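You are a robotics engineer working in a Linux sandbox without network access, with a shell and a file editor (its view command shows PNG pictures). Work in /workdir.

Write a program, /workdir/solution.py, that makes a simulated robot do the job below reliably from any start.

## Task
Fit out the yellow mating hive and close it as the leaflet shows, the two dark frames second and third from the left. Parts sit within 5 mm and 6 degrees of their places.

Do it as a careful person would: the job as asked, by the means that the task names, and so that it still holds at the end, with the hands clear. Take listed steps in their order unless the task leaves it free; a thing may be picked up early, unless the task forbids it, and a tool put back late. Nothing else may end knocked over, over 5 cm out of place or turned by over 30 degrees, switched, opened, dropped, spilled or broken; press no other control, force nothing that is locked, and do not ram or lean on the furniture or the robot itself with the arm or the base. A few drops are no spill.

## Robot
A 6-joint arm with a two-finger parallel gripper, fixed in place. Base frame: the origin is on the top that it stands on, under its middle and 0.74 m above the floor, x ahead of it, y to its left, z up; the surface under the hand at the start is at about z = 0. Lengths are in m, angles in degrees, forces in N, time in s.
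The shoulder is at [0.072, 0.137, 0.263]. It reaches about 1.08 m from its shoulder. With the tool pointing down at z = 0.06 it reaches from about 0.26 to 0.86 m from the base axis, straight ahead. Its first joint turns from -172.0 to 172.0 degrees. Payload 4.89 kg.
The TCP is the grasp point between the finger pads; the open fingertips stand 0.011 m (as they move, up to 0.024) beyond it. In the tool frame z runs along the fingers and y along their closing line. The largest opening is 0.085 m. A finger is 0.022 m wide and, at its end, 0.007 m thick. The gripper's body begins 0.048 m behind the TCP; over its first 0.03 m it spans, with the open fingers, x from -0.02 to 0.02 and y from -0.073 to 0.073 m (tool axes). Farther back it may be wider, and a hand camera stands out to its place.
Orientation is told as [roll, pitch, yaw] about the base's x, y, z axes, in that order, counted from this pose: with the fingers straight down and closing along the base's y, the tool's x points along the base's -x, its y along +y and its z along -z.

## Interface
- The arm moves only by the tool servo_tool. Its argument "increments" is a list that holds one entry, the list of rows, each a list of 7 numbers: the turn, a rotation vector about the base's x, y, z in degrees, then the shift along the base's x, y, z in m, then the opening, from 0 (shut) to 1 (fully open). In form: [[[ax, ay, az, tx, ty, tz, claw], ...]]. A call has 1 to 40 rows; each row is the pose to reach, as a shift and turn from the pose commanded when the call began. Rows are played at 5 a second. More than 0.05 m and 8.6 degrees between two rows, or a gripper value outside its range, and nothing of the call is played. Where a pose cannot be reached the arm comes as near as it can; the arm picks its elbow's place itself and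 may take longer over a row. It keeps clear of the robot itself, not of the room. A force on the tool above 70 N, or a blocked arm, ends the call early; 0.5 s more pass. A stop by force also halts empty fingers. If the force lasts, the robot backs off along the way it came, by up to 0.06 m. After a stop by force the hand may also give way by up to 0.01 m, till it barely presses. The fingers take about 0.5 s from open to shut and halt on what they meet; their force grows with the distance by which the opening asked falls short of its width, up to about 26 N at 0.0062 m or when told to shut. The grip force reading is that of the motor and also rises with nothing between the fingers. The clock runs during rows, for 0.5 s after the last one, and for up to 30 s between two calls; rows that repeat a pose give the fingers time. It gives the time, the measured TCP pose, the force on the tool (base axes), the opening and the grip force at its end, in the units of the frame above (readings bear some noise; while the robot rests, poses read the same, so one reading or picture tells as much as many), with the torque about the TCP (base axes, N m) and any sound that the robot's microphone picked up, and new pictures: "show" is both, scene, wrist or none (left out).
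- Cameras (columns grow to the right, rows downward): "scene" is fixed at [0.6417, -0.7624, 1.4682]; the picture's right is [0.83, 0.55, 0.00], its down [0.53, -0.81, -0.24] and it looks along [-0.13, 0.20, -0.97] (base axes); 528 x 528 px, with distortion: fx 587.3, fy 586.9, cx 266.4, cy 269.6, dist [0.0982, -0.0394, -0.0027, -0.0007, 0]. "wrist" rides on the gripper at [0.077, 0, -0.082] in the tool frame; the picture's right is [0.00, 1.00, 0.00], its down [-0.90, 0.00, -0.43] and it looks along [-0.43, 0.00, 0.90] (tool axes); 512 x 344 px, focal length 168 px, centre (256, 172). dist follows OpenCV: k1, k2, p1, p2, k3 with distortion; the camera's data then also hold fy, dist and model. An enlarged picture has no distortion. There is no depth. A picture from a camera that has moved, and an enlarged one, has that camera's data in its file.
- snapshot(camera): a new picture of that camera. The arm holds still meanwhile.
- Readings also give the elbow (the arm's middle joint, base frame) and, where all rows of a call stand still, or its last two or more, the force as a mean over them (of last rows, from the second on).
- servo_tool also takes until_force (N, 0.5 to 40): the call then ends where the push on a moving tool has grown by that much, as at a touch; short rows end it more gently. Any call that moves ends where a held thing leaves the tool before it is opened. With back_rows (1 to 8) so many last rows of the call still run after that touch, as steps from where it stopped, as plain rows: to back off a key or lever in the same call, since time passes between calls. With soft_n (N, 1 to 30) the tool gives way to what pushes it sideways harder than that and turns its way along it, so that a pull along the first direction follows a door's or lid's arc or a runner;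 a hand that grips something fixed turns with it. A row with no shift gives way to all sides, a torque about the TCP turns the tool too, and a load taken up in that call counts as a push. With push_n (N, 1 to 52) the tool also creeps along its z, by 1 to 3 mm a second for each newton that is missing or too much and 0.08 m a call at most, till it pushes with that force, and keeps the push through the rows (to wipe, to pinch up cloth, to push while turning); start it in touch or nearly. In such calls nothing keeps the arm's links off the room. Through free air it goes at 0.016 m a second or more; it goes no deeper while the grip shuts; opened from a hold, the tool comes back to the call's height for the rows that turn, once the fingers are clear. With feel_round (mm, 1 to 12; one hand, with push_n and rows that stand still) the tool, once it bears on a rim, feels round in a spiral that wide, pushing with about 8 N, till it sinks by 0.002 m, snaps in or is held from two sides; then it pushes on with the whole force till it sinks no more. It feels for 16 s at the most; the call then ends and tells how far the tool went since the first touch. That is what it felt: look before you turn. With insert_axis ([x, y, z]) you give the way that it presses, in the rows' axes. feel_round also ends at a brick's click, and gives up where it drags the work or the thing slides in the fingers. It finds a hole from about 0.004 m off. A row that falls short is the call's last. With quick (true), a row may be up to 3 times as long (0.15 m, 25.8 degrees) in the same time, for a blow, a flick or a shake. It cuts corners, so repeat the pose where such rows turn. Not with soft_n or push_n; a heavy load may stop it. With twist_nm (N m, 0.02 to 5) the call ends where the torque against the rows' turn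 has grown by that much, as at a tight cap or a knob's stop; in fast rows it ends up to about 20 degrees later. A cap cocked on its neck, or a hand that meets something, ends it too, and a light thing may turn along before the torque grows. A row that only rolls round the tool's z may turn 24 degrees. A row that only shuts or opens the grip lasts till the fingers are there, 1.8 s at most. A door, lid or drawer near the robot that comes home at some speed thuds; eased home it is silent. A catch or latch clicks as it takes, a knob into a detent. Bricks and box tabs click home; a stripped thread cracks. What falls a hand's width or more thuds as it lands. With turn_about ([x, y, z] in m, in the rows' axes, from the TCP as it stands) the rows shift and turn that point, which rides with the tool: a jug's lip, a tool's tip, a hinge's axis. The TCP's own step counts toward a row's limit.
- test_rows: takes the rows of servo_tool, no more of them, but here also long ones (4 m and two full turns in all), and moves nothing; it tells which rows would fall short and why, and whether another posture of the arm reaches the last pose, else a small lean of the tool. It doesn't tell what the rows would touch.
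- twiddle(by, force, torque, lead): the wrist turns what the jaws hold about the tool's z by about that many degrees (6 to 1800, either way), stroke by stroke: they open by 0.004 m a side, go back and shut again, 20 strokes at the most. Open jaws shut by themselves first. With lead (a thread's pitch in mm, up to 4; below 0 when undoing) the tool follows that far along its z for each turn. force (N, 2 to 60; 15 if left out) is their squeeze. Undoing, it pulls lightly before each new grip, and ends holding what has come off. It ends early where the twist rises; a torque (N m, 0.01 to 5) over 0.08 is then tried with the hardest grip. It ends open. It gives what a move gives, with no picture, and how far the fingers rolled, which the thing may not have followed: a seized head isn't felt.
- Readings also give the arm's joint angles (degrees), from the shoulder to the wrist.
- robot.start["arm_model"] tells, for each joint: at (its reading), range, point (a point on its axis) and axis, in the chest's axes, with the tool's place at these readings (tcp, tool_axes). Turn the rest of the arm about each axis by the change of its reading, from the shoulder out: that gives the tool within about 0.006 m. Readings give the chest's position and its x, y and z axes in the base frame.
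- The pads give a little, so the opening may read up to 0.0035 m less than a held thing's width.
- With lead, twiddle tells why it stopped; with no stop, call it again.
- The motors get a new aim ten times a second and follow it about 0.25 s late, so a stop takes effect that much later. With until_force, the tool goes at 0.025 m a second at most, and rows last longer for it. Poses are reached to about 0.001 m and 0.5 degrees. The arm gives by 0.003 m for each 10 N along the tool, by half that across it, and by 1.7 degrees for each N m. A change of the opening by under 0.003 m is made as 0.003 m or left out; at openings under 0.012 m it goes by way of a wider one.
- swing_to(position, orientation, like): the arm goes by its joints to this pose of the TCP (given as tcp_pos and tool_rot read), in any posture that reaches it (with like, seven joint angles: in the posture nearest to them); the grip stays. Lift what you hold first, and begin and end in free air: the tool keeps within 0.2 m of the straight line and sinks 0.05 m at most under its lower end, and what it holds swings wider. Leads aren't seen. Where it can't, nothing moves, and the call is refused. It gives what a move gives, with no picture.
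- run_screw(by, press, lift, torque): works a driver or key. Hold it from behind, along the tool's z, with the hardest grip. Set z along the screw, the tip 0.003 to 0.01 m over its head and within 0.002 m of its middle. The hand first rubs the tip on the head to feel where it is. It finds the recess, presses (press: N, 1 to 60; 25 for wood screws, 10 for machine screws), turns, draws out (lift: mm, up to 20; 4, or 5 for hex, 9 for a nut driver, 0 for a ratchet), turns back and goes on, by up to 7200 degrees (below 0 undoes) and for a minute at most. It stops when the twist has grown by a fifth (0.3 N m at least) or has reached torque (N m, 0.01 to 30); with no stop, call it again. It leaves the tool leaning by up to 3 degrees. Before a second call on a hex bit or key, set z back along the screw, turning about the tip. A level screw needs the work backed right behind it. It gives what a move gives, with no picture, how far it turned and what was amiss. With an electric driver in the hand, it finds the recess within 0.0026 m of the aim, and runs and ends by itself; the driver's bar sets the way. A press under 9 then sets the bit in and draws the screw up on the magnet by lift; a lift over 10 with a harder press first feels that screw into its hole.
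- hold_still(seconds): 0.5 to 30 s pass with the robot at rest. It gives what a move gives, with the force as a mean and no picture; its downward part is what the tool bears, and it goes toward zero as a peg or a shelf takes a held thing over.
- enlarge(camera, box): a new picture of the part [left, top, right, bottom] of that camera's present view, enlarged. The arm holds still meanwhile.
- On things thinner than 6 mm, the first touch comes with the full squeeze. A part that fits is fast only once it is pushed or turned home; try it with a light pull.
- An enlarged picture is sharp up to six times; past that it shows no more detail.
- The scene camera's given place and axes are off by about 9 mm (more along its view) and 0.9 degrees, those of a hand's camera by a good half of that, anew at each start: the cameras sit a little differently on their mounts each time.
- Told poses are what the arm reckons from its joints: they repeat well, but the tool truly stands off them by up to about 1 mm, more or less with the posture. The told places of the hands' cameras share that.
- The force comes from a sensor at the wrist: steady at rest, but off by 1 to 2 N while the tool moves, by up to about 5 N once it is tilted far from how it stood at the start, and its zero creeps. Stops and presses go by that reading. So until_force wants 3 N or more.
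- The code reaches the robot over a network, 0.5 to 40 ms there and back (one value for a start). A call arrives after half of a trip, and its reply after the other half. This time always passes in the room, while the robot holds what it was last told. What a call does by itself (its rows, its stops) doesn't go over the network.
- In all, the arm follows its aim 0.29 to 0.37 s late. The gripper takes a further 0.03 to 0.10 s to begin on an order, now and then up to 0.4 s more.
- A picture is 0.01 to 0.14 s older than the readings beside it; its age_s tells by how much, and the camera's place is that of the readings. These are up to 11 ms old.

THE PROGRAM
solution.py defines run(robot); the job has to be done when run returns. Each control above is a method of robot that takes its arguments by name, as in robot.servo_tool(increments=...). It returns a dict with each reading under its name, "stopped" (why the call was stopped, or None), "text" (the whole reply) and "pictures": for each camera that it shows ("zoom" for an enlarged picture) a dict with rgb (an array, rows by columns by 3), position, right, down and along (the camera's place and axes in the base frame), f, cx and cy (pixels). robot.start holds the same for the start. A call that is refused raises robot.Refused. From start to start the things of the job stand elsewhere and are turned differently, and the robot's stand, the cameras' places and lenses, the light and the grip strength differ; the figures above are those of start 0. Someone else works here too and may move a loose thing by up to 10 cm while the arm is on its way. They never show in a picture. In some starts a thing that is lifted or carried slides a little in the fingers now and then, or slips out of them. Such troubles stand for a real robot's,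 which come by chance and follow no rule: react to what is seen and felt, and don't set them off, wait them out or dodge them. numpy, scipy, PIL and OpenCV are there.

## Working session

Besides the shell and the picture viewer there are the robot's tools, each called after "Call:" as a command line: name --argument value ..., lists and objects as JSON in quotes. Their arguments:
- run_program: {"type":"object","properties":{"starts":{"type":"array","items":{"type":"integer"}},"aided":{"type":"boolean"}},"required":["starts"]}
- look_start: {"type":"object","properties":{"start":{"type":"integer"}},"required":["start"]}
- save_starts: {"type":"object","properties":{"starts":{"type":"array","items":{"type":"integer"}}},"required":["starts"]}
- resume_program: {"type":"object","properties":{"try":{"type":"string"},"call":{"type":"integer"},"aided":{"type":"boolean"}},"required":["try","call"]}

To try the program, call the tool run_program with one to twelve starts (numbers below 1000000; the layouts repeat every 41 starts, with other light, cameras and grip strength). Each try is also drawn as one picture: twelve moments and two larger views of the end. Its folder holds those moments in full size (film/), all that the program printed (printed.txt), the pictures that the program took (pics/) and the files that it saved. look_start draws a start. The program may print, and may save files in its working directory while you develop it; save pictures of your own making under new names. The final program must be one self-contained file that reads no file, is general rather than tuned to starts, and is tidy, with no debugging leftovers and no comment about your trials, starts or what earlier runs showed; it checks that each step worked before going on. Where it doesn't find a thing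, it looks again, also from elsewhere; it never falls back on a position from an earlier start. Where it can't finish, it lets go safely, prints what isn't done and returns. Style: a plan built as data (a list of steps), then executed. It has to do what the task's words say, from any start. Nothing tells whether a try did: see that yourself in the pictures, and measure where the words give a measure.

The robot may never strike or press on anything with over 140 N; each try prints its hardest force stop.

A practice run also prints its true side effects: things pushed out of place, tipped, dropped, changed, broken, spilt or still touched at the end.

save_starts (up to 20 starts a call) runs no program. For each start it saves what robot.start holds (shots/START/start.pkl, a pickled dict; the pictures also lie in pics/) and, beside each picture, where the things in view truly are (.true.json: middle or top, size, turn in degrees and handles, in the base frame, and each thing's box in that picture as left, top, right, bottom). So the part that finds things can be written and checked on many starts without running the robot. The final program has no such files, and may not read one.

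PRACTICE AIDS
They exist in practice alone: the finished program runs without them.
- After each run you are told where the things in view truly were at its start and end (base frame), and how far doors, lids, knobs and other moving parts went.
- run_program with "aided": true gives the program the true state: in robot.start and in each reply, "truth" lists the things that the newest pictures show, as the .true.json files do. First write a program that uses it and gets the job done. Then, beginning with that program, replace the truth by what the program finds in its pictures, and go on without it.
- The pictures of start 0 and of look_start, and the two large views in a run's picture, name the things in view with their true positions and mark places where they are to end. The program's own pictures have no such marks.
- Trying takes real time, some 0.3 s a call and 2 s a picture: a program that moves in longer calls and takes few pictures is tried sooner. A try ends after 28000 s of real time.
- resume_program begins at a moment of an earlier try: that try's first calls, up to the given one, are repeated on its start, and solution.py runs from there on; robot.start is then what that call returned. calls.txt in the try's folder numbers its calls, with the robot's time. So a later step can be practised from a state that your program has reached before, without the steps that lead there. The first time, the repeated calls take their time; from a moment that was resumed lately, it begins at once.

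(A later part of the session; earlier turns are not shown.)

```bash
cd /workdir && cat src/g_arm.py src/h_bench.py src/i_things.py
```

```text
# ---------------------------------------------------------------- the arm

HUB = np.array([0.06, 0.0, 0.263])
UPPER_ARM, FOREARM, SIDE_STEP, WRIST_STEP, TOOL_LENGTH = 0.425, 0.392, 0.134, 0.1, 0.242
JOINT_LIMITS = np.array([(-165, 165), (-28, 105), (16, 158), (-55, 260), (20, 160), (-170, 170)]).T
POST_TURN = -95  # beyond this turn of the base, the arm comes near the post on its stand
FELL_SHORT = "out of reach"
DOWN = turn("y", 180)
CAMERA_IN_TOOL = shift(0.077, 0, -0.082) @ turn("y", -25.5) @ turn("z", 90)


def arm_frames(joints):
    """The frames of the shoulder, elbow, wrist, wrist centre and tool."""
    shoulder = shift(*HUB) @ turn("z", joints[0])
    elbow = shoulder @ turn("y", joints[1]) @ shift(z=UPPER_ARM)
    wrist = elbow @ turn("y", joints[2]) @ shift(z=FOREARM) @ turn("y", -joints[3])
    centre = wrist @ shift(WRIST_STEP, SIDE_STEP)
    tool = centre @ turn("x", 90 - joints[4]) @ turn("z", -joints[5]) @ DOWN @ shift(z=TOOL_LENGTH)
    return shoulder, elbow, wrist, centre, tool


def tool_pose(joints):
    return arm_frames(joints)[-1]


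def joints_for(tool):
    """The joint angles that give this pose of the tool, or None."""
    centre = tool[:3, 3] - TOOL_LENGTH * tool[:3, 2] - HUB
    radius = np.hypot(*centre[:2])
    if radius < SIDE_STEP + 0.05:
        return None
    base = heading(centre) - np.degrees(np.arcsin(SIDE_STEP / radius))
    axes = turn("z", -base) @ tool @ DOWN
    pitch, lean, roll = np.arctan2(axes[0, 2], axes[2, 2]), -np.arcsin(axes[1, 2]), np.arctan2(axes[1, 0], axes[1, 1])
    out = np.sqrt(radius ** 2 - SIDE_STEP ** 2) - WRIST_STEP * np.cos(pitch)
    up = centre[2] + WRIST_STEP * np.sin(pitch)
    bend = np.arccos(np.clip((out ** 2 + up ** 2 - UPPER_ARM ** 2 - FOREARM ** 2) / (2 * UPPER_ARM * FOREARM), -1, 1))
    lift = np.arctan2(out, up) - np.arctan2(FOREARM * np.sin(bend), UPPER_ARM + FOREARM * np.cos(bend))
    joints = np.array([base, *np.degrees([lift, bend, lift + bend - pitch, np.pi / 2 - lean, -roll])])
    return joints if ((joints > JOINT_LIMITS[0]) & (joints < JOINT_LIMITS[1])).all() else None


def limbs(joints):
    """The arm as capsules (end, end, radius): shoulder, upper arm, elbow, forearm (two) and wrist (three)."""
    shoulder, elbow, wrist, centre, tool = arm_frames(joints)
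    forearm = elbow @ turn("y", joints[2])
    ends = [(shoulder, (0, 0.06, 0), shoulder, (0, 0.158, 0), 0.064),
            (shoulder, (0, 0.138, 0), elbow, (0, 0.138, 0), 0.062),
            (elbow, (0, 0.138, 0), elbow, (0, 0.007, 0), 0.082),
            (elbow, (0, 0.007, 0), wrist, (0, 0.007, 0), 0.05),
            (forearm, (0, 0.007, FOREARM - 0.1), forearm, (0, 0.007, FOREARM - 0.035), 0.074),
            (wrist, (0, -0.035, 0), wrist, (0, 0.15, 0), 0.048),
            (centre, (-0.12, 0, 0), centre, (0.02, 0, 0), 0.05),
            (tool, (0, 0, -0.27), tool, (0, 0, -0.17), 0.05)]
    return [(apply(a, at_a), apply(b, at_b), radius) for a, at_a, b, at_b, radius in ends]


def upright(joints):
    """Joint angles with the same turn of base and wrist, and the hand high over the table."""
    return np.array([joints[0], 0, 80, 80, 90, joints[5]])


def raised(joints, carried, height):
    """Joint angles at which the hand and its load are at least that high: straight up, where the arm reaches."""
    tool = tool_pose(joints)
    lack = max(0.0, height - min(apply(tool @ pose, shape.corners)[:, 2].min() for shape, pose in carried))
    above = joints_for(shift(z=lack) @ tool)
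    if above is not None and np.abs(above - joints).max() < 60:
        return above
    return joints - np.array([0, 1, 0, 1, 0, 0]) * np.degrees(lack / np.hypot(*(tool[:2, 3] - HUB[:2])))


def climb(joints, carried, height):
    return [joints] + [raised(joints, carried, level) for level in np.arange(height, 0, -0.04)[::-1]]


def capsule_gap(points, start, end, radius):
    run = end - start
    along = np.clip((points - start) @ run / (run @ run), 0, 1)
    return np.sqrt(((points - start - along[:, None] * run) ** 2).sum(1).min()) - radius


class Room:
    """The (shape, pose) bodies that are to be kept clear of, with the table and the robot's stand."""

    ENOUGH = 0.03

    def __init__(self, bodies):
        self.bodies, self.sweeps = list(bodies) + FIXTURES, {}
        self.wires = [apply(pose, shape.wire) for shape, pose in self.bodies]
        self.lows, self.highs = (np.array([end(wire, axis=0) for wire in self.wires]) for end in (np.min, np.max))

    def near(self, points, reach):
        return np.flatnonzero(((points.min(0) - reach < self.highs) & (points.max(0) + reach > self.lows)).all(1))

    def gap_to(self, shape, pose, enough=ENOUGH, table=True):
        corners = apply(pose, shape.corners)
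        gaps = [gap(shape, pose, *self.bodies[i], enough) for i in self.near(corners, enough)]
        return min(gaps + [enough] + [corners[:, 2].min()] * table)

    def gap_to_arm(self, joints, carried=()):
        """The clearance of the limbs beyond the shoulder from the bodies, each other and what the wrist carries."""
        tool, capsules = tool_pose(joints), limbs(joints)
        least = min(self.ENOUGH, capsule_gap(np.linspace(*capsules[-2][:2], 8), *capsules[1]) - 0.057)
        for number, (start, end, radius) in enumerate(capsules[1:]):
            wires = [self.wires[i] for i in self.near(np.array([start, end]), radius + self.ENOUGH)
                     if number > 0 or self.bodies[i][0] is not STAND]
            wires += [apply(tool @ pose, shape.wire[::3]) for shape, pose in carried if number in (0, 2)]
            gaps = [capsule_gap(wire, start, end, radius) for wire in wires]
            least = min(least, min(start[2], end[2]) - radius, *gaps)
        return least

    def gap_to_shoulder(self, base):
        if base not in self.sweeps:
            shoulder = limbs([base, 0, 90, 90, 90, 0])[0]
            self.sweeps[base] = min([self.ENOUGH] + [capsule_gap(wire, *shoulder) for wire in self.wires[:-1]])
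        return self.sweeps[base]

    def lets_turn(self, start, goal):
        """Whether the base can turn from one angle to the other without its shoulder sweeping anything."""
        least = min(-0.007, self.gap_to_shoulder(round(start)) - 0.0005)
        return all(self.gap_to_shoulder(round(base)) > least for base in np.linspace(start, goal, int(abs(goal - start) / 4) + 2))

    def clearance(self, joints, carried):
        """The clearance of the whole robot; that of the big limbs counts threefold."""
        tool = tool_pose(joints)
        return min([3 * self.gap_to_arm(joints, carried)] + [self.gap_to(shape, tool @ pose) for shape, pose in carried])

    def route(self, start, goal, carried):
        """Joint angles to pass through on a free way from start to goal, or None. Long ways pass over the parts."""
        short = np.linalg.norm((tool_pose(start) - tool_pose(goal))[:3, 3]) < 0.06
        halves = [[climb(end, carried, height) for end in (start, goal)]
                  for height in (0.0, 0.125, 0.15, 0.19, 0.24, 0.31) if height or short]
        halves += [[climb(end, carried, height) + [upright(end)] for end in (start, goal)] for height in (0.0, 0.15)]
        if min(start[0], goal[0]) < POST_TURN:
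            halves += [[half + [[max(half[-1][0], POST_TURN), *half[-1][1:]]] for half in pair] for pair in halves]
        ways = [up + down[::-1] for up, down in halves]
        at_ends = min(self.clearance(end, carried) for end in (start, goal))
        for margin in (min(0.02, at_ends - 0.003), min(0.008, at_ends - 0.005)):
            for way in ways if self.lets_turn(start[0], goal[0]) else ():
                legs = zip(np.array(way), np.array(way[1:]))
                steps = np.vstack([start, *(np.linspace(a, b, int(np.ceil(np.abs(b - a).max() / 3)) + 1)[1:] for a, b in legs)])
                if all(self.clearance(joints, carried) > margin for joints in steps):
                    return steps
        return None


class Arm:
    """Moves the robot and keeps its latest readings."""

    def __init__(self, robot):
        self.robot, self.opening = robot, FULL_OPENING
        self.note(robot.start)

    def note(self, reply):
        self.reply, self.width = reply, reply["grip_width"]
        self.pose = shift(*reply["tcp_pos"])
        self.pose[:3, :3] = Rotation.from_euler("xyz", reply["tool_rot"], degrees=True).as_matrix() @ DOWN[:3, :3]
        self.joints = np.delete(reply["joint angles"], 2)
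        return reply.get("stopped")

    def play(self, poses, **guards):
        """Pass through the poses, one a row. Tells why the robot stopped on the way, if it did."""
        origin, rows = self.pose, []
        for number, pose in enumerate(poses, 1):
            rows.append([*rotation_between(origin, pose), *(pose - origin)[:3, 3], self.opening / FULL_OPENING])
            if len(rows) == 40 or np.linalg.norm(rows[-1][:3]) > 150 or number == len(poses):
                stopped = self.note(self.robot.servo_tool(increments=[np.array(rows).tolist()], **guards))
                if stopped:
                    return stopped
                if FELL_SHORT in self.reply["text"] and np.linalg.norm((self.pose - pose)[:3, 3]) > 0.003:
                    return FELL_SHORT
                origin, rows = pose, []
        return None

    def follow(self, poses, speed, **guards):
        """Go along a chain of poses, easing in and out."""
        poses = [self.pose] + list(poses)
        lengths = [max(np.linalg.norm((b - a)[:3, 3]), np.linalg.norm(rotation_between(a, b)) / 200, 1e-6)
                   for a, b in zip(poses, poses[1:])]
        marks = np.concatenate([[0], np.cumsum(lengths)])
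        count = int(marks[-1] / (speed * 0.2)) + (3 if speed > 0.03 else 1)
        paces = np.minimum(np.minimum(np.arange(1, count + 1), np.arange(count, 0, -1)), 3 if speed > 0.03 else 1)
        at = np.minimum(marks[-1] * np.cumsum(paces) / paces.sum(), marks[-1])
        rows = np.tile(np.eye(4), (count, 1, 1))
        rows[:, :3, :3] = Slerp(marks, Rotation.from_matrix(np.array(poses)[:, :3, :3]))(at).as_matrix()
        rows[:, :3, 3] = np.column_stack([np.interp(at, marks, np.array(poses)[:, axis, 3]) for axis in range(3)])
        return self.play([*rows, rows[-1]], **guards)

    def move(self, pose, speed=0.08, **guards):
        return self.follow([pose], speed, **guards)

    def swing(self, steps, speed=0.17):
        """Pass through these joint angles. Tells whether the arm reached them all."""
        stopped = self.follow([tool_pose(joints) for joints in steps[1:]] or [self.pose], speed)
        if stopped not in (None, FELL_SHORT):
            raise Trouble(f"the arm was stopped on its way ({stopped})")
        return not stopped

    def set_fingers(self, opening):
        self.opening = float(np.clip(opening, 0, FULL_OPENING))
        return self.play([self.pose] * 3)

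    def straighten_wrist(self):
        """Bring the wrist to the posture that joints_for plans with, in short swings that leave the base alone."""
        if self.joints[4] > 0:
            return
        for joints in np.linspace(self.joints, joints_for(self.pose), 6)[1:]:
            pose = tool_pose(joints)
            orientation = Rotation.from_matrix((pose @ DOWN)[:3, :3]).as_euler("xyz", degrees=True)
            self.note(self.robot.swing_to(position=pose[:3, 3].tolist(), orientation=orientation.tolist(),
                                          like=np.insert(joints, 2, 0).tolist()))


# ---------------------------------------------------------------- getting about and taking pictures

class Bench:
    """The robot at its table, and what it knows of the things there."""

    def __init__(self, robot):
        self.robot, self.arm, self.camera = robot, Arm(robot), Camera(robot.start["pictures"]["wrist"])
        self.things = [Thing(name) for name, kind in KINDS.items() for _ in range(kind.count)]
        self.hive, self.leaflet = self.first("hive"), self.first("leaflet")
        self.load, self.load_pose, self.load_width = None, None, None
        self.leaflet_home, self.wide_views, self.called = None, [], []

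    def first(self, name):
        return next(thing for thing in self.things if thing.name == name)

    def known(self):
        return [thing for thing in self.things if thing.pose is not None]

    def loose(self):
        """The parts that are still to go into the hive."""
        return [thing for thing in self.known() if thing.seat is None and thing.name not in FURNISHINGS]

    def riders(self, thing):
        """What moves with a thing: with the hive, the parts that are seated in it."""
        return [other for other in self.things if thing is self.hive and other.seat is not None]

    def settle(self, thing, pose):
        thing.pose = pose
        for rider in self.riders(thing):
            rider.pose = pose @ rider.seat

    def due(self):
        """The parts that the plan has called for and that are not seated, in its order."""
        return [thing for thing in self.called if thing.seat is None]

    def seat(self, thing):
        """Count a part as sitting level on its spot from now on."""
        found = inverse(thing.spot.goal) @ nearest_twin(thing, thing.pose, thing.spot.goal)
        thing.pose = thing.spot.goal @ shift(*found[:2, 3]) @ turn("z", heading(found[:3, 0]))
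        thing.seat = inverse(self.hive.pose) @ thing.pose
        self.redraw_hive()

    def unseat(self, things):
        for thing in things:
            thing.seat = None
        self.redraw_hive()

    def redraw_hive(self):
        self.hive.looks = joined([(HIVE, np.eye(4))] + [(rider.shape, rider.seat) for rider in self.riders(self.hive)])

    def bodies(self, *without):
        return [(thing.shape, thing.pose) for thing in self.known() if thing is not self.load and thing not in without]

    def carried(self):
        """The hand and its load, in the tool's frame."""
        if self.load is None:
            return [(hand(self.arm.opening), np.eye(4))]
        return [(hand(max(self.arm.width, 0)), np.eye(4)), (self.load.shape, self.load_pose)]

    def travel(self, joints):
        """Go to these joint angles if there is a free way."""
        steps = Room(self.bodies()).route(self.arm.joints, joints, self.carried())
        return steps is not None and self.arm.swing(steps, 0.13 if self.load else 0.2)

    def sight_of(self, points, tool):
        """The share of the points that the camera sees past the hand and its load, in this pose of the tool."""
        eye = tool @ CAMERA_IN_TOOL
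        local = apply(inverse(eye), points)
        framed = (np.abs(local[:, :2]) * self.camera.focal < local[:, 2:] * self.camera.size / 2).all(1)
        return (framed & unhidden(points, eye[:3, 3], [(shape, tool @ pose) for shape, pose in self.carried()])).mean()

    def picture(self, points=None):
        """A picture from where the hand is, enlarged on the points as far as they fit in."""
        size, zoom = self.camera.size, 1
        if points is not None:
            local = apply(inverse(self.arm.pose @ CAMERA_IN_TOOL @ twist(self.camera.correction)), points)
            pixels = size / 2 + self.camera.focal * local[:, :2] / local[:, 2:].clip(0.01)
            low, high = pixels.min(0).clip(0, size), pixels.max(0).clip(0, size)
            zoom = min(5, (size / (high - low + 16)).min())
        if zoom < 1.15:
            picture = self.robot.snapshot(camera="wrist")["pictures"]["wrist"]
        else:
            corner = ((low + high - size / zoom) / 2).clip(0, size - size / zoom)
            frame = [int(value) for value in (*corner, *(corner + size / zoom))]
            picture = self.robot.enlarge(camera="wrist", box=frame)["pictures"]["zoom"]
        robot = FIXTURES + [(UPPER_LIMB, arm_frames(self.arm.joints)[1])]
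        return View(picture, self.camera, [(shape, self.arm.pose @ pose) for shape, pose in self.carried()] + robot)

    def overlook(self, reach, height, target):
        """A wide picture of the target from high up, taken without turning the arm's base."""
        centre = shift(*apply(shift(*HUB) @ turn("z", self.arm.joints[0]), (reach, SIDE_STEP, height)))
        options = []
        for yaw, pitch in itertools.product(range(0, 360, 15), range(-40, 51, 10)):
            tool = centre @ turn("z", yaw) @ turn("y", pitch) @ DOWN @ shift(z=TOOL_LENGTH)
            joints, eye = joints_for(tool), tool @ CAMERA_IN_TOOL @ turn("x", 15)
            if joints is not None and joints[1] < 30:
                miss = angle_between(eye[:3, 2], target - eye[:3, 3])
                options.append((miss + 0.03 * np.abs(joints - self.arm.joints).max(), joints))
        self.arm.swing(np.linspace(self.arm.joints, min(options, key=lambda option: option[0])[1], 60), 0.2)
        return self.picture()

    def look_at(self, points, count, subject=(), earlier=()):
        """Pictures of the points from as different sides as can be reached."""
        centre = (points.min(0) + points.max(0)) / 2
        nearest = 0.22 + 0.7 * np.linalg.norm(points - centre, axis=1).max()
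        probes = centre + 0.4 * (points[::max(1, len(points) // 8)] - centre)
        others, room, options = self.bodies(*subject), Room(self.bodies()), []
        for azimuth, lean, far in itertools.product(range(0, 360, 30), (15, 33), (1, 1.4, 1.9)):
            stand = shift(*centre) @ turn("z", azimuth) @ turn("x", 180 + lean) @ shift(z=-nearest * far)
            hidden = 1 - unhidden(probes, stand[:3, 3], others).mean()
            for roll in range(0, 360, 45):
                eye = stand @ turn("z", roll) @ turn("x", -10)
                joints = joints_for(eye @ inverse(CAMERA_IN_TOOL))
                if joints is not None:
                    options.append((0.8 * far + 3 * hidden + max(0, angle_between(tool_pose(joints)[:3, 2], (0, 0, -1)) - 30) / 30,
                                    eye, joints))
        views = []
        for _ in range(count):
            eyes = [view.pose for view in [*earlier, *views]]

            def cost(option):
                alike = sum(1.5 * np.exp(-(angle_between(option[1][:3, 3] - centre, eye[:3, 3] - centre) / 35) ** 2)
                            + 0.6 * np.exp(-(angle_between(option[1][:3, 1], eye[:3, 1]) / 60) ** 2) for eye in eyes)
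                return option[0] + alike + np.abs((option[2] - self.arm.joints) * [2, 1, 1, 1, 1, 1]).max() / 300

            free = (joints for _, _, joints in sorted(options, key=cost)
                    if room.clearance(joints, self.carried()) > 0.025 and room.lets_turn(self.arm.joints[0], joints[0]))
            if any(self.travel(joints) for joints in itertools.islice(free, 12)):
                views.append(self.picture(points))
        return views


# ---------------------------------------------------------------- the things, and where to hold them

Grip = namedtuple("Grip", "pose width cost")
LEANS = (0, -12, 12, -22, 22, -32, 32)
ALL_ROUND = tuple(range(-180, 180, 15))


def grips(point, across, width, depths, leans=LEANS, cost=0.0, slant=0):
    """Grips that close along the heading `across`, with the fingertips `depths` past the point (mm).

    The tool leans about its closing line; the first of the depths costs least.
    """
    frame = shift(*np.multiply(point, MM)) @ turn("z", across - 90) @ turn("x", slant) @ DOWN
    return [Grip(frame @ turn("y", lean) @ shift(z=depth * MM - fingertip(width * MM)) @ turn("z", side), width * MM,
                 cost + 0.6 * rank)
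            for (rank, depth), lean, side in itertools.product(enumerate(depths), leans, (0, 180))]


def rescue_grips(points, axis, width, depths):
    """Grips from all round that close along an axis, for a part that has fallen over."""
    return [grip for point in points
            for grip in grips(point, 90 * (axis != "x"), width, depths, ALL_ROUND, 1.5, 90 * (axis == "z"))]


def round_grips(top, width, depths):
    return ([grip for across in range(0, 180, 15) for grip in grips((0, 0, top), across, width, depths)]
            + rescue_grips([(0, 0, top - 7), (0, 0, top - 12)], "x", width, (6, 1)))


def frame_grips(top, bar, body):
    """Grips on the top bar, best where the camera sees the frame's foot; else on the rim, or on a lug if it lies flat."""
    on_bar = [grip._replace(cost=grip.cost + (grip.pose[2, 0] > -0.15)) for y in (0, -25, 25)
              for grip in grips((0, y, top), 0, bar, (11, 8, 6), cost=abs(y) / 20)]
    on_rim = (rescue_grips([(0, y, top - 6) for y in (-50, 0, 50)], "x", bar, (6,))
              + rescue_grips([(0, -44, 40), (0, 44, 40), (0, -44, 4), (0, 0, 4), (0, 44, 4)], "x", body, (6,)))
    on_lug = [grip._replace(pose=shift(z=(top - 6) * MM) @ turn("y", side) @ grip.pose) for side in (-90, 90) for y in (-63, 63)
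              for grip in grips((0, y, bar / 2), 0, 12, (bar - 3, bar - 6), (0, -15, 15, -30, 30), cost=1.0)]
    return on_bar + on_rim + on_lug


def turns_about(point, *turns):
    centre = shift(*np.multiply(point, MM))
    return tuple(centre @ one @ inverse(centre) for one in turns)


CROWN_GRIPS = (grips((2, 0, 22), 90, 16, (12, 10, 8), LEANS + (-42, 42))
               + grips((7, 0, 22), 0, 54, (12, 10, 8), LEANS + (-42, 42), cost=1.0))
SLIDE_GRIPS = (grips((0, -18, 43), 0, 15, (6, 3), range(-100, 101, 10))
               + [grip for z in (40, 47, 28) for grip in grips((0, -2.4, z), 0, 50, (7, 4), ALL_ROUND, cost=0.5)]
               + rescue_grips([(x, -2.4, z) for x in (-20, 20) for z in (8, 44)], "y", 4.8, (5,))
               + rescue_grips([(x, -2.4, 25) for x in (-17, 17)], "z", 50, (5,)))
FEEDER_GRIPS = (grips((0, 0, 96), 90, 10, (22, 14)) + rescue_grips([(0, 0, 82)], "y", 10, (10, 4))
                + rescue_grips([(0, y, 45) for y in (-35, 0, 35)], "x", 41, (10,)))
CANDY_GRIPS = grips((0, 0, 89.7), 0, 28.4, (9, 7)) + [
    grip for axis, width in (("x", 28.4), ("y", 33.4))
    for grip in rescue_grips([(0, 0, z) for z in (80, 68, 45, 22, 10)], axis, width, (5, 0))]
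CAGE_GRIPS = round_grips(58, 22, (11, 9)) + rescue_grips([(0, 0, 10), (0, 0, 26)], "x", 12, (4,))
UPRIGHT, ON_SIDE, ON_FACE = (np.eye(4),), (turn("y", 90),), (turn("x", 90),)
BACK_TO_FRONT = (turn("z", 180),)
FRAME_MIRRORS = turns_about((0, 0, 44), *(turn("x", angle) for angle in (90, 180, 270)))
SLIDE_MIRRORS = turns_about((0, -2.4, 25), *(turn("y", 90 * k) @ turn("z", 180 * (k // 4)) for k in range(1, 8)))
CANDY_FLIP, = turns_about((0, 0, 44.85), turn("x", 180))
HIVE_LIFT = 0.001
FURNISHINGS = ("hive", "basin", "leaflet", "parts board", "frame rack")
TAKERS = ("feeder", "crown board")
HANGING = ("excluder", "pale frame", "dark frame")

# `turns`: in how many positions about its upright axis it is alike; `plain`: the quality of a good match;
# `near`: the thing it is first looked for by; `floor`: the height it is likely to rest at;
# `mirrors`: turns that it looks much the same after; `lying`: how it can be laid down; `attitudes`: how it may be found.
Kind = namedtuple("Kind", "shape count turns plain near floor grips mirrors lying attitudes",
                  defaults=((), (), UPRIGHT, UPRIGHT))
KINDS = {
    "hive": Kind(HIVE, 1, 1, 0.36, None, HIVE_LIFT, (), BACK_TO_FRONT),
    "leaflet": Kind(LEAFLET, 1, 1, 0.48, None, 0.0, grips((0, 54.7, 264.6), 90, 3.3, (30,), (0, -20, 20), slant=-30),
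                    BACK_TO_FRONT),
    "basin": Kind(BASIN, 1, 2, 0.35, None, 0.0),
    "roof": Kind(ROOF, 1, 2, 0.6, None, 0.008, grips((0, 0, 62), 90, 18, (13, 11, 9))),
    "crown board": Kind(CROWN, 1, 1, 0.55, None, 0.008, CROWN_GRIPS, BACK_TO_FRONT),
    "parts board": Kind(TRAY, 1, 1, 0.45, "crown board", 0.0, (), BACK_TO_FRONT),
    "feeder": Kind(FEEDER, 1, 2, 0.58, "parts board", 0.008, FEEDER_GRIPS, (), ON_SIDE),
    "candy block": Kind(CANDY, 2, 2, 0.62, "parts board", 0.006, CANDY_GRIPS, (turn("z", 90),), ON_SIDE + ON_FACE),
    "queen cage": Kind(CAGE, 1, 12, 0.6, "parts board", 0.006, CAGE_GRIPS,
                       turns_about((0, 0, 29), turn("x", 180)), ON_FACE),
    "entrance slide": Kind(SLIDE, 1, 1, 0.6, "parts board", 0.006, SLIDE_GRIPS, SLIDE_MIRRORS,
                           (turn("x", 56), turn("x", -90)), tuple(turn("x", tilt) for tilt in (0, 30, 55, -90, 180))),
    "cork": Kind(CORK, 1, 12, 0.6, "parts board", 0.006, round_grips(21, 32, (12, 10, 7)),
                 turns_about((0, 0, 13.5), turn("x", 180)), ON_FACE),
    "excluder": Kind(EXCLUDER, 1, 2, 0.52, "roof", 0.010, frame_grips(94, 12, 3), FRAME_MIRRORS, ON_SIDE),
    "frame rack": Kind(RACK, 1, 1, 0.35, "excluder", 0.0),
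    "pale frame": Kind(PALE_FRAME, 3, 2, 0.44, "frame rack", 0.016, frame_grips(88, 16, 12), FRAME_MIRRORS, ON_SIDE),
    "dark frame": Kind(DARK_FRAME, 2, 2, 0.32, "frame rack", 0.016, frame_grips(88, 16, 12), FRAME_MIRRORS, ON_SIDE),
}


class Thing:
    """One thing on the table. Its pose is None while it is not found; once seated it rides with the hive."""

    def __init__(self, name):
        self.name, self.kind, self.shape = name, KINDS[name], KINDS[name].shape
        self.looks, self.pose, self.home, self.seat, self.spot, self.tried_grips = self.shape, None, None, None, None, []

    @property
    def middle(self):
        return apply(self.pose, self.shape.middle)

    def corners(self, margin=0.0):
        """The corners of a box round the thing."""
        return apply(self.pose, list(itertools.product(*zip(self.shape.low - margin, self.shape.high + margin))))

    def twins(self, pose):
        return [pose @ turn("z", 360 * k / self.kind.turns) for k in range(self.kind.turns)]

    def error(self, pose):
        """How far it is from a pose: a distance and an angle."""
        turned = min(np.linalg.norm(rotation_between(self.pose, twin)) for twin in self.twins(pose))
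        angle = angle_between(self.pose[:3, 2], pose[:3, 2]) if self.kind.turns > 2 else turned
        return np.linalg.norm(self.middle - apply(pose, self.shape.middle)), angle
```

```bash
cd /workdir && cat src/j_find.py src/k_choose.py
```

```text
# ---------------------------------------------------------------- finding the things

SURE, FAIR, FAINT = 0.8, 0.55, 0.35
LEDGES = (0.04, 0.07, 0.1, 0.125)
TABLE_QUARTERS = [(0.3, 0.3, 0.1), (0.7, 0.2, 0.0), (0.7, -0.25, 0.0), (0.3, -0.3, 0.0)]


def best_of(matches):
    return max(matches, key=lambda match: match.quality, default=Match(None, 0.0))


def preferred(likely, unlikely, factor):
    """The likely match, unless the other is better by that factor."""
    return unlikely if unlikely.quality > factor * likely.quality else likely


def judge(bench, thing, pose, views, reach, level=False):
    """Fit a thing from a first guess. A good match has a quality near 1; wrong colours lower it."""
    shape = thing.looks
    others = bench.bodies(thing, *bench.riders(thing))
    if thing.name in FURNISHINGS or thing.seat is not None or len(views) < 2:
        lift, tilt = 0.3, 0.1
    elif level:
        middle = apply(pose, shape.middle)
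        lift, tilt, pose = 3, 0.02, shift(*middle) @ turn("z", heading(pose[:3, 0])) @ shift(*-shape.middle)
    else:
        lift, tilt = 3, 10 if shape is SLIDE or angle_between(pose[:3, 2], UP) > 4 else 1.5
    match = fit(shape, pose, views, (reach / MM, reach / MM, lift, tilt, tilt, 8), reach, others)
    return Match(match.pose, match.quality / thing.kind.plain * min(1, cover(shape, match.pose, views, others) / 0.55))


def fallen_attitudes(kind):
    tilts = (25, 55, 90) + (-25, -55, -90) * (kind.turns == 1)
    return tuple(turn(axis, tilt) for axis in ("x" if kind.turns > 2 else "xy") for tilt in tilts) + (turn("x", 180),)


def plausible(bench, thing, pose):
    """Whether a thing in this pose keeps out of the others, and rests on something."""
    if thing is bench.hive:
        return True
    bodies, lowest = bench.bodies(thing), apply(pose, thing.shape.corners)[:, 2].min()
    if any(overlap(thing.shape, pose, *body) for body in bodies if body[0] not in (TRAY, RACK, CROWN)):
        return False
    return -0.012 < lowest < thing.kind.floor + 0.015 or any(gap(thing.shape, pose, *body) < 0.007 for body in bodies)


def seek(bench, thing, views, centre, span, fallen):
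    """The best match of a thing within `span` of `centre`; if `fallen`, in any attitude and on top of others too."""
    kind, filled = thing.kind, bench.riders(thing)
    attitudes, floors = kind.attitudes + fallen_attitudes(kind) * fallen, (kind.floor,) + LEDGES * (fallen and span < 0.4)
    most = 4 + 2 * kind.count + len(attitudes) + 3 * (len(floors) - 1) + 4 * (span > 0.4)
    guesses = [guess for shape in [thing.looks] + [SHEET] * (thing is bench.leaflet)
               for guess in search(shape, attitudes, views, centre, span, floors, most)
               if not filled or angle_between(guess[:3, 0], thing.pose[:3, 0]) < 90]

    def trial(guess):
        pose, quality = judge(bench, thing, guess, views, np.clip(thing.shape.radius / 8, 0.006, 0.02))
        return Match(pose, quality if plausible(bench, thing, pose) else min(quality, 1) * 0.4)

    matches = sorted(map(trial, guesses), key=lambda match: -match.quality)
    mirrors = UPRIGHT + kind.mirrors * (not filled and (fallen or kind.turns == 1))
    return best_of(matches + [trial(match.pose @ mirror) for match in matches[:2 + fallen] for mirror in mirrors])


def recognise(bench, thing, views, centre=None, span=0.13, fallen=False):
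    """Find a thing in the views, where it was or within `span` of `centre`. Tells whether it was found."""
    if not views:
        return False
    fair = FAIR if thing.seat is None else FAINT
    match = best_of([] if thing.pose is None else [judge(bench, thing, thing.pose, views, 0.005)])
    for anyhow in (False, True)[:1 + fallen]:
        if match.quality < SURE:
            other = seek(bench, thing, views, thing.middle if centre is None else centre, span, anyhow)
            match = preferred(match, other, 1.15 if match.quality > fair else 1)
    if match.quality < fair:
        return False
    tilt = angle_between(match.pose[:3, 2], UP)
    if tilt > 8 and len(views) > 1:
        match = best_of([match] + [judge(bench, thing, match.pose @ mirror, views, 0.004) for mirror in thing.kind.mirrors])
    elif 0.3 < tilt < 8 and thing.shape is not SLIDE:
        match = preferred(judge(bench, thing, match.pose, views, 0.004, level=True), match, 1.15)
    bench.settle(thing, handiest(thing, match.pose) if tilt > 30 else match.pose)
    return True


def handiest(thing, pose):
    """Of the poses that a fallen part looks the same in, the one that its grips are laid out for."""
    if thing.kind.turns > 2:
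        return pose @ turn("z", heading(pose[2, :2]) - 90)
    if thing.shape is CANDY:
        foot = (pose if thing.pose is None else thing.pose)[:3, 3]
        return min(pose, pose @ CANDY_FLIP, key=lambda twin: np.linalg.norm(twin[:3, 3] - foot) + 3 * twin[2, 3])
    return pose


def find_rack(bench, views):
    """Place the rack, which is hard to see, by the things that hang in it."""
    rack, hung = bench.first("frame rack"), [thing for thing in bench.known() if thing.name in HANGING]
    rack.pose = None
    guesses = [shift(*thing.middle[:2]) @ turn("z", heading(thing.pose[:3, 0]) + side) @ shift(-notch * MM)
               for thing in hung[:1] for side in (0, 180) for notch in RACK_NOTCHES]
    held = [sum(abs(apply(inverse(guess), thing.middle)[0]) < 0.125 for thing in hung) for guess in guesses]
    rack.pose = best_of([judge(bench, rack, guess, views, 0.003)
                         for guess, count in zip(guesses, held) if count == max(held)]).pose


def spot_in_table(bench, thing, views):
    """Search the views for a thing by its neighbour, or else all over the table."""
    neighbour = bench.first(thing.kind.near) if thing.kind.near else None
    if thing.shape is RACK:
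        find_rack(bench, views)
    elif neighbour not in bench.known() or not recognise(bench, thing, views, neighbour.middle, 0.3):
        recognise(bench, thing, views, (0.5, 0.0), 0.65)


def area(centre, span):
    return np.array(list(itertools.product(*((middle - span, middle + span) for middle in centre[:2]), (0, 0.1))))


def locate(bench, thing, count=2):
    """Look at a thing closely. If it is not where it was, look round there, and then all over the table."""
    subject = [thing, *bench.riders(thing)]
    fallen = thing.name not in FURNISHINGS
    start = next((one.middle for one in (thing, bench.first(thing.kind.near or "hive")) if one.pose is not None), None)
    for centre, span, extra in ((start, 0, 0), (start, 0.14, 1), (start, 0.28, 1), ((0.55, 0.0), 0.5, 2)):
        if centre is None or (thing.pose is None and not span):
            continue
        if span:
            views = bench.look_at(area(centre, span), count + extra, subject)
            if not recognise(bench, thing, views, centre, span + 0.08, fallen):
                continue
        for _ in range(2):
            before = thing.middle
            views = bench.look_at(thing.corners(0.015), count + extra, subject)
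            if not recognise(bench, thing, views, fallen=fallen and bool(span or thing.tried_grips)):
                break
            if np.linalg.norm(thing.middle - before) < 0.02:
                return views
    raise Trouble(f"the {thing.name} was not found")


def look_round(bench, thing):
    """See anew where the loose parts beside a thing are."""
    beside = [other for other in bench.loose() if other is not thing and np.linalg.norm(other.middle - thing.middle) < 0.16]
    if beside:
        views = bench.look_at(np.vstack([other.corners(0.02) for other in beside]), 3, beside)
        for other in beside:
            recognise(bench, other, views, fallen=True)


def calibrate(bench, views=()):
    """Learn how the camera sits on its mount: from the open finger pads, and from views of the hive."""
    blend = copy.copy(bench.wide_views[0])
    blend.rgb, blend.blurs = np.median([view.rgb for view in bench.wide_views], axis=0), {}
    (_, tool), *blend.foreground = blend.foreground
    for reach in (0.008, 0.003):
        bench.camera.certainty = Camera.AS_MOUNTED
        fit(OPEN_PADS, tool, [blend], [0.05] * 6, reach, calibrate=True)
    if views:
        pose = shift(z=HIVE_LIFT - bench.hive.pose[2, 3]) @ bench.hive.pose
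        match = fit(HIVE, pose, views, (10, 10, 0.3, 0.05, 0.05, 4), 0.006, bench.bodies(bench.hive), calibrate=True)
        bench.settle(bench.hive, match.pose)


def survey(bench):
    """Look over the table from high up. The base stays still, as its shoulder might sweep the leaflet."""
    arm = bench.arm
    ready = arm.pose.copy()
    ready[:3, 3] = apply(shift(*HUB) @ turn("z", arm.joints[0]), (0.42, SIDE_STEP, 0.21))
    arm.move(ready, 0.15)
    arm.straighten_wrist()
    for stations in (((0.40, 0.6), (0.58, 0.45)), ((0.5, 0.55), (0.3, 0.5))):
        for order, station in zip((1, -1), stations):
            bench.wide_views += [bench.overlook(*station, np.array(target)) for target in TABLE_QUARTERS[::order]]
        spot_things(bench)
        if bench.hive.pose is not None and bench.leaflet.pose is not None:
            return
    if bench.hive.pose is None:
        locate(bench, bench.hive)


def spot_things(bench):
    """Find in the wide views what shows in them; the frames are left for a closer look."""
    bench.camera.balance(bench.wide_views)
    calibrate(bench)
    for thing in bench.things:
        if thing.pose is None and thing.name not in ("dark frame", "pale frame"):
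            spot_in_table(bench, thing, bench.wide_views)
        if thing is bench.hive and thing.pose is not None:
            calibrate(bench, bench.wide_views)


def take_stock(bench):
    """Look closely at the hive and at both boards."""
    views = bench.look_at(bench.hive.corners(0.02), 4, [bench.hive])
    if not recognise(bench, bench.hive, views):
        views = locate(bench, bench.hive, 4)
    bench.camera.balance(views + bench.wide_views)
    calibrate(bench, views + bench.wide_views[::2])
    for names in (("crown board", "parts board", "feeder", "candy block", "queen cage", "entrance slide", "cork"),
                  ("roof", "excluder", "frame rack", "pale frame", "dark frame")):
        group = [thing for name in names for thing in bench.things if thing.name == name]
        known = [thing.corners(0.03) for thing in group if thing.pose is not None and thing.shape is not TRAY]
        views = bench.look_at(np.vstack(known), 3, group) if known else []
        for thing in group:
            if thing.pose is None or thing.shape is RACK or not recognise(bench, thing, views):
                thing.pose = None
                spot_in_table(bench, thing, views)
    for thing in bench.things:
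        if thing.pose is None and thing.name not in FURNISHINGS:
            locate(bench, thing)
    find_rack(bench, views + bench.wide_views)
    for thing in bench.loose():
        thing.home = thing.pose


# ---------------------------------------------------------------- choosing grips and places

STAND_OFF, LET_GO, DROP_COST, LEAN = 0.065, 0.0045, 300, 26
Transfer = namedtuple("Transfer", "cost grip opening rise spot drop")


class Spot(namedtuple("Spot", "base pose way fall cant", defaults=(0, 0))):
    """A place for a part in the frame of the `base` thing, or on the table.

    `way` leads there, in mm from it. To make room for the hand, the part may be let go `fall` mm above
    its place, or go in canted about y and right itself when it is let go.
    """

    @property
    def frame(self):
        return np.eye(4) if self.base is None else self.base.pose

    @property
    def goal(self):
        return self.frame @ self.pose

    def poses(self, drop=0.0):
        """The poses that the part is carried through."""
        foot = shift(*self.pose[:3, 3])
        canted = foot @ turn("y", self.cant) @ inverse(foot) @ self.pose
        return [self.frame @ shift(*np.multiply(offset, MM)) @ canted for offset in (*self.way, (0, 0, drop / MM))]


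def at(x, y, z, yaw=0):
    return shift(x * MM, y * MM, z * MM) @ turn("z", yaw)


def tightness(clearance):
    return 0.5 * max(0.0, 0.007 / clearance - 1) if clearance > 0.0008 else np.inf


def slant_cost(tool):
    return (angle_between(tool[:3, 2], (0, 0, -1)) / 40) ** 1.5


def points_down(pose, grip):
    return pose[2, :3] @ grip.pose[:3, 2] < -0.05


def backed_off(tool):
    return [tool @ shift(z=-distance) for distance in (0, 0.008, 0.02, 0.04, STAND_OFF)]


def hand_gap(room, opening, tools):
    return min(room.gap_to(hand(opening), tool, 0.007) for tool in tools)


def within_reach(bench, room, tools):
    joints = [joints_for(tool) for tool in tools]
    return (all(angles is not None for angles in joints) and np.ptp(joints, axis=0).max() < 90
            and all(room.gap_to_arm(angles, [(hand(0.04), np.eye(4))]) > 0.002 for angles in joints)
            and room.lets_turn(bench.arm.joints[0], joints[0][0]))


def fits_round(shape, grip, opening):
    """Whether the fingers, this far open, get to their place without touching the part."""
    return all(gap(hand(opening), tool, shape, np.eye(4), 0.002) > 0.0007 for tool in backed_off(grip.pose)[:4])


def pick_cost(bench, room, shape, pose, grip, rise):
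    """What it costs to take a part with this grip, and how far to open for it."""
    tool = pose @ grip.pose
    lifted = [shift(z=rise * share) @ tool for share in (0, 0.3, 1)]
    if not within_reach(bench, room, [tool, backed_off(tool)[-1], lifted[-1]]) or not fits_round(shape, grip, grip.width + 0.003):
        return np.inf, None
    shut = hand_gap(room, grip.width, lifted)
    options = []
    for play in (0.012, 0.007, 0.004, 0.0025) if shut > 0.0008 else ():
        opening = grip.width + 2 * play
        if fits_round(shape, grip, opening):
            options.append((tightness(min(shut, hand_gap(room, opening, backed_off(tool)))) + tightness(play), opening))
            if options[-1][0] == 0:
                break
    return min(options, default=(np.inf, None))


def place_cost(bench, room, grip, spot):
    """What it costs to set a part down with this grip, and how far above its place to let go."""
    tools = [pose @ grip.pose for pose in spot.poses()]
    if not within_reach(bench, room, [tools[-1], tools[0], backed_off(tools[-1])[-1]]):
        return np.inf, None
    options = []
    for drop in MM * np.arange(0, spot.fall + 1, 2):
        if options and min(options)[0] < DROP_COST * drop:
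            break
        tools = [pose @ grip.pose for pose in spot.poses(drop)]
        way = [*tools, *(shift(z=height) @ tools[-1] for height in (0.01, 0.025))]
        clearance = min(hand_gap(room, grip.width, way), hand_gap(room, grip.width + LET_GO, backed_off(tools[-1])) + 0.002)
        options.append((tightness(clearance) + DROP_COST * drop, drop))
    return min(options)


def best_transfer(bench, thing, pose, spots, without=(), limit=12.0):
    """The cheapest way to carry a thing from a pose to one of the spots with one grip, or None."""
    room = Room(bench.bodies(thing, *without))
    rise = next((rise for rise in (0.03, 0.06) if thing.name not in HANGING
                 and room.gap_to(thing.shape, shift(z=rise) @ pose) > 0.012), 0.11)
    spots = [spot._replace(pose=twin) for spot in spots for twin in thing.twins(spot.pose)]
    spots = [(spot, spot.goal) for spot in spots]
    options = []
    for number, grip in enumerate(thing.kind.grips):
        start = joints_for(pose @ grip.pose) if points_down(pose, grip) else None
        for spot, goal in spots if start is not None else ():
            tool = goal @ grip.pose
            end = joints_for(tool) if points_down(goal, grip) else None
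            if end is not None:
                cost = grip.cost + slant_cost(pose @ grip.pose) + slant_cost(tool) + np.abs(end - start).max() / 500
                cost += sum(angle_between(pose[:3, :3] @ grip.pose[:3, 2], way) < 6 for way in thing.tried_grips)
                options.append((cost + max(abs(start[5]), abs(end[5]), 140) / 30 - 140 / 30, number, spot))
    best, picks = None, {}
    for cost, number, spot in sorted(options, key=lambda option: option[0]):
        grip = thing.kind.grips[number]
        if cost > limit:
            break
        if number not in picks:
            picks[number] = pick_cost(bench, room, thing.shape, pose, grip, rise)
        if cost + picks[number][0] < limit:
            placing, drop = place_cost(bench, room, grip, spot)
            if cost + picks[number][0] + placing < limit:
                best = Transfer(cost + picks[number][0] + placing, grip, picks[number][1], rise, spot, drop)
                limit = 0.8 * best.cost - 0.1
    return best


def ground_heights(bodies, points):
    """The height of what lies topmost at each of the points (x, y)."""
    sky = np.column_stack([points, np.ones(len(points))])
    return np.max([np.zeros(len(sky))] + [1 - shape.cast(apply(inverse(pose), sky), np.tile(-pose[2, :3], (len(sky), 1)))[0]
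                                          for shape, pose in bodies], axis=0)


def free_spots(bench, thing, attitudes=UPRIGHT, count=4):
    """Places on the table or a board with room all round, the roomiest and handiest first."""
    bodies = bench.bodies(thing)
    table = Delaunay(np.vstack([apply(pose, shape.corners)[:, :2] for shape, pose in bodies]))
    grid = np.mgrid[-0.2:1.1:0.02, -0.8:0.8:0.02].transpose(1, 2, 0)
    heights = ground_heights(bodies + FIXTURES, grid.reshape(-1, 2)).reshape(grid.shape[:2])
    heights[table.find_simplex(grid) < 0] = 1
    stances = [resting(thing.shape, attitude) for attitude in attitudes]
    footprint = max(np.linalg.norm(apply(stance, thing.shape.corners)[:, :2], axis=1).max() for stance in stances)
    flat = sum(0.02 * distance_transform_edt(np.abs(heights - level) < 0.004) for level in (0.0, 0.008))
    room = 0.02 * distance_transform_edt(heights < 0.012)
    score = np.where(flat > footprint + 0.015, np.minimum(room - footprint, 0.08), -1)
    score = score - 0.1 * np.abs(np.linalg.norm(grid - HUB[:2], axis=2) - 0.55)
    yaws = range(0, 360 // thing.kind.turns if attitudes is UPRIGHT else 360, 45)
    spots = []
    for _ in range(count):
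        i, j = np.unravel_index(score.argmax(), score.shape)
        if score[i, j] > -0.5:
            spots += [Spot(None, shift(*grid[i, j], heights[i, j]) @ turn("z", yaw) @ stance, [(0, 0, 25)], 2)
                      for stance in stances for yaw in yaws]
        score[max(0, i - 4):i + 5, max(0, j - 4):j + 5] = -1
    return spots


def leaning_spots(bench, thing):
    """Places where a frame leans against the roof, which waits on the table till the end."""
    roof, room, spots = bench.first("roof").pose, Room(bench.bodies(thing)), []
    stance = turn("y", LEAN) @ shift(-thing.shape.solids[1][:, 0].max())
    for side, reach, offsets in ((90, 71.5, (0, -70, 70)), (-90, 71.5, (0, -70, 70)), (0, 134, (0,)), (180, 134, (0,))):
        for offset in offsets:
            edge = roof @ turn("z", side) @ at(-reach, offset, 47)
            edge = shift(*edge[:3, 3]) @ turn("z", heading(edge[:3, 0]))
            height = edge[2, 3] - ground_heights(room.bodies, apply(edge, [(-0.028, 0, 0)])[:, :2])[0]
            pose = edge @ shift(-height * np.tan(np.radians(LEAN)) - MM, 0, -height) @ stance
            if height > 0.035 and room.gap_to(thing.shape, edge @ at(-4, 0, 4) @ inverse(edge) @ pose) > 0.002:
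                spots.append(Spot(None, pose, [(*(-12 * edge[:2, 0]), 30), (*(-2 * edge[:2, 0]), 8)], 2))
    return spots


def rests(bench, thing):
    """Places to set a part down at, in order to take it with another grip."""
    if thing.name in HANGING:
        room = Room(bench.bodies(thing, bench.first("frame rack")))
        homes = [other.home for other in bench.things if other.name == thing.name and other.home is not None]
        return ([Spot(None, home, [(0, 0, 100)], 4) for home in homes if room.gap_to(thing.shape, home) > 0.004]
                + leaning_spots(bench, thing))
    if thing.shape is SLIDE:
        hooked_on_walls = [Spot(bench.hive, at(75, y, SPACER_Z - 34.3, yaw), [(0, away, 46), (0, 0, 12)])
                           for y, yaw, away in ((68.4, 0, 4), (-68.4, 180, -4), (46.1, 180, -4), (-46.1, 0, 4))]
        return hooked_on_walls + free_spots(bench, thing, thing.kind.lying[:1], 2)
    return free_spots(bench, thing)


def next_transfer(bench, thing, spot):
    """What to carry next, and how, to get the thing to the spot.

    That is the thing itself, straight there or by way of a rest; else what blocks it; else the thing to an open place.
    """
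    best = best_transfer(bench, thing, thing.pose, [spot])
    cost = best.cost if best else 20
    for rest in rests(bench, thing) if cost > 7 else ():
        second = best_transfer(bench, thing, rest.goal, [spot], limit=min(10, cost - 2))
        first = second and best_transfer(bench, thing, thing.pose, [rest], limit=min(12, cost - second.cost - 1))
        if first:
            best, cost = first, first.cost + second.cost
            if cost < 9:
                break
    if best:
        return thing, best
    places = thing.middle, spot.goal[:3, 3]
    loose = [other for other in bench.loose() if other is not thing]
    nearest = sorted(loose, key=lambda other: other.shape.distance(apply(inverse(other.pose), places)).min())[:3]
    for count, other in enumerate(nearest, 1):
        if best_transfer(bench, thing, thing.pose, [spot, *rests(bench, thing)[:8]], nearest[:count]):
            aside = best_transfer(bench, other, other.pose, rests(bench, other))
            if aside:
                return other, aside
    for attitudes in (thing.kind.lying, (thing.pose,)):
        best = best_transfer(bench, thing, thing.pose, free_spots(bench, thing, attitudes, 2))
        if best:
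            return thing, best
    raise Trouble(f"no way was found to take the {thing.name}")
```

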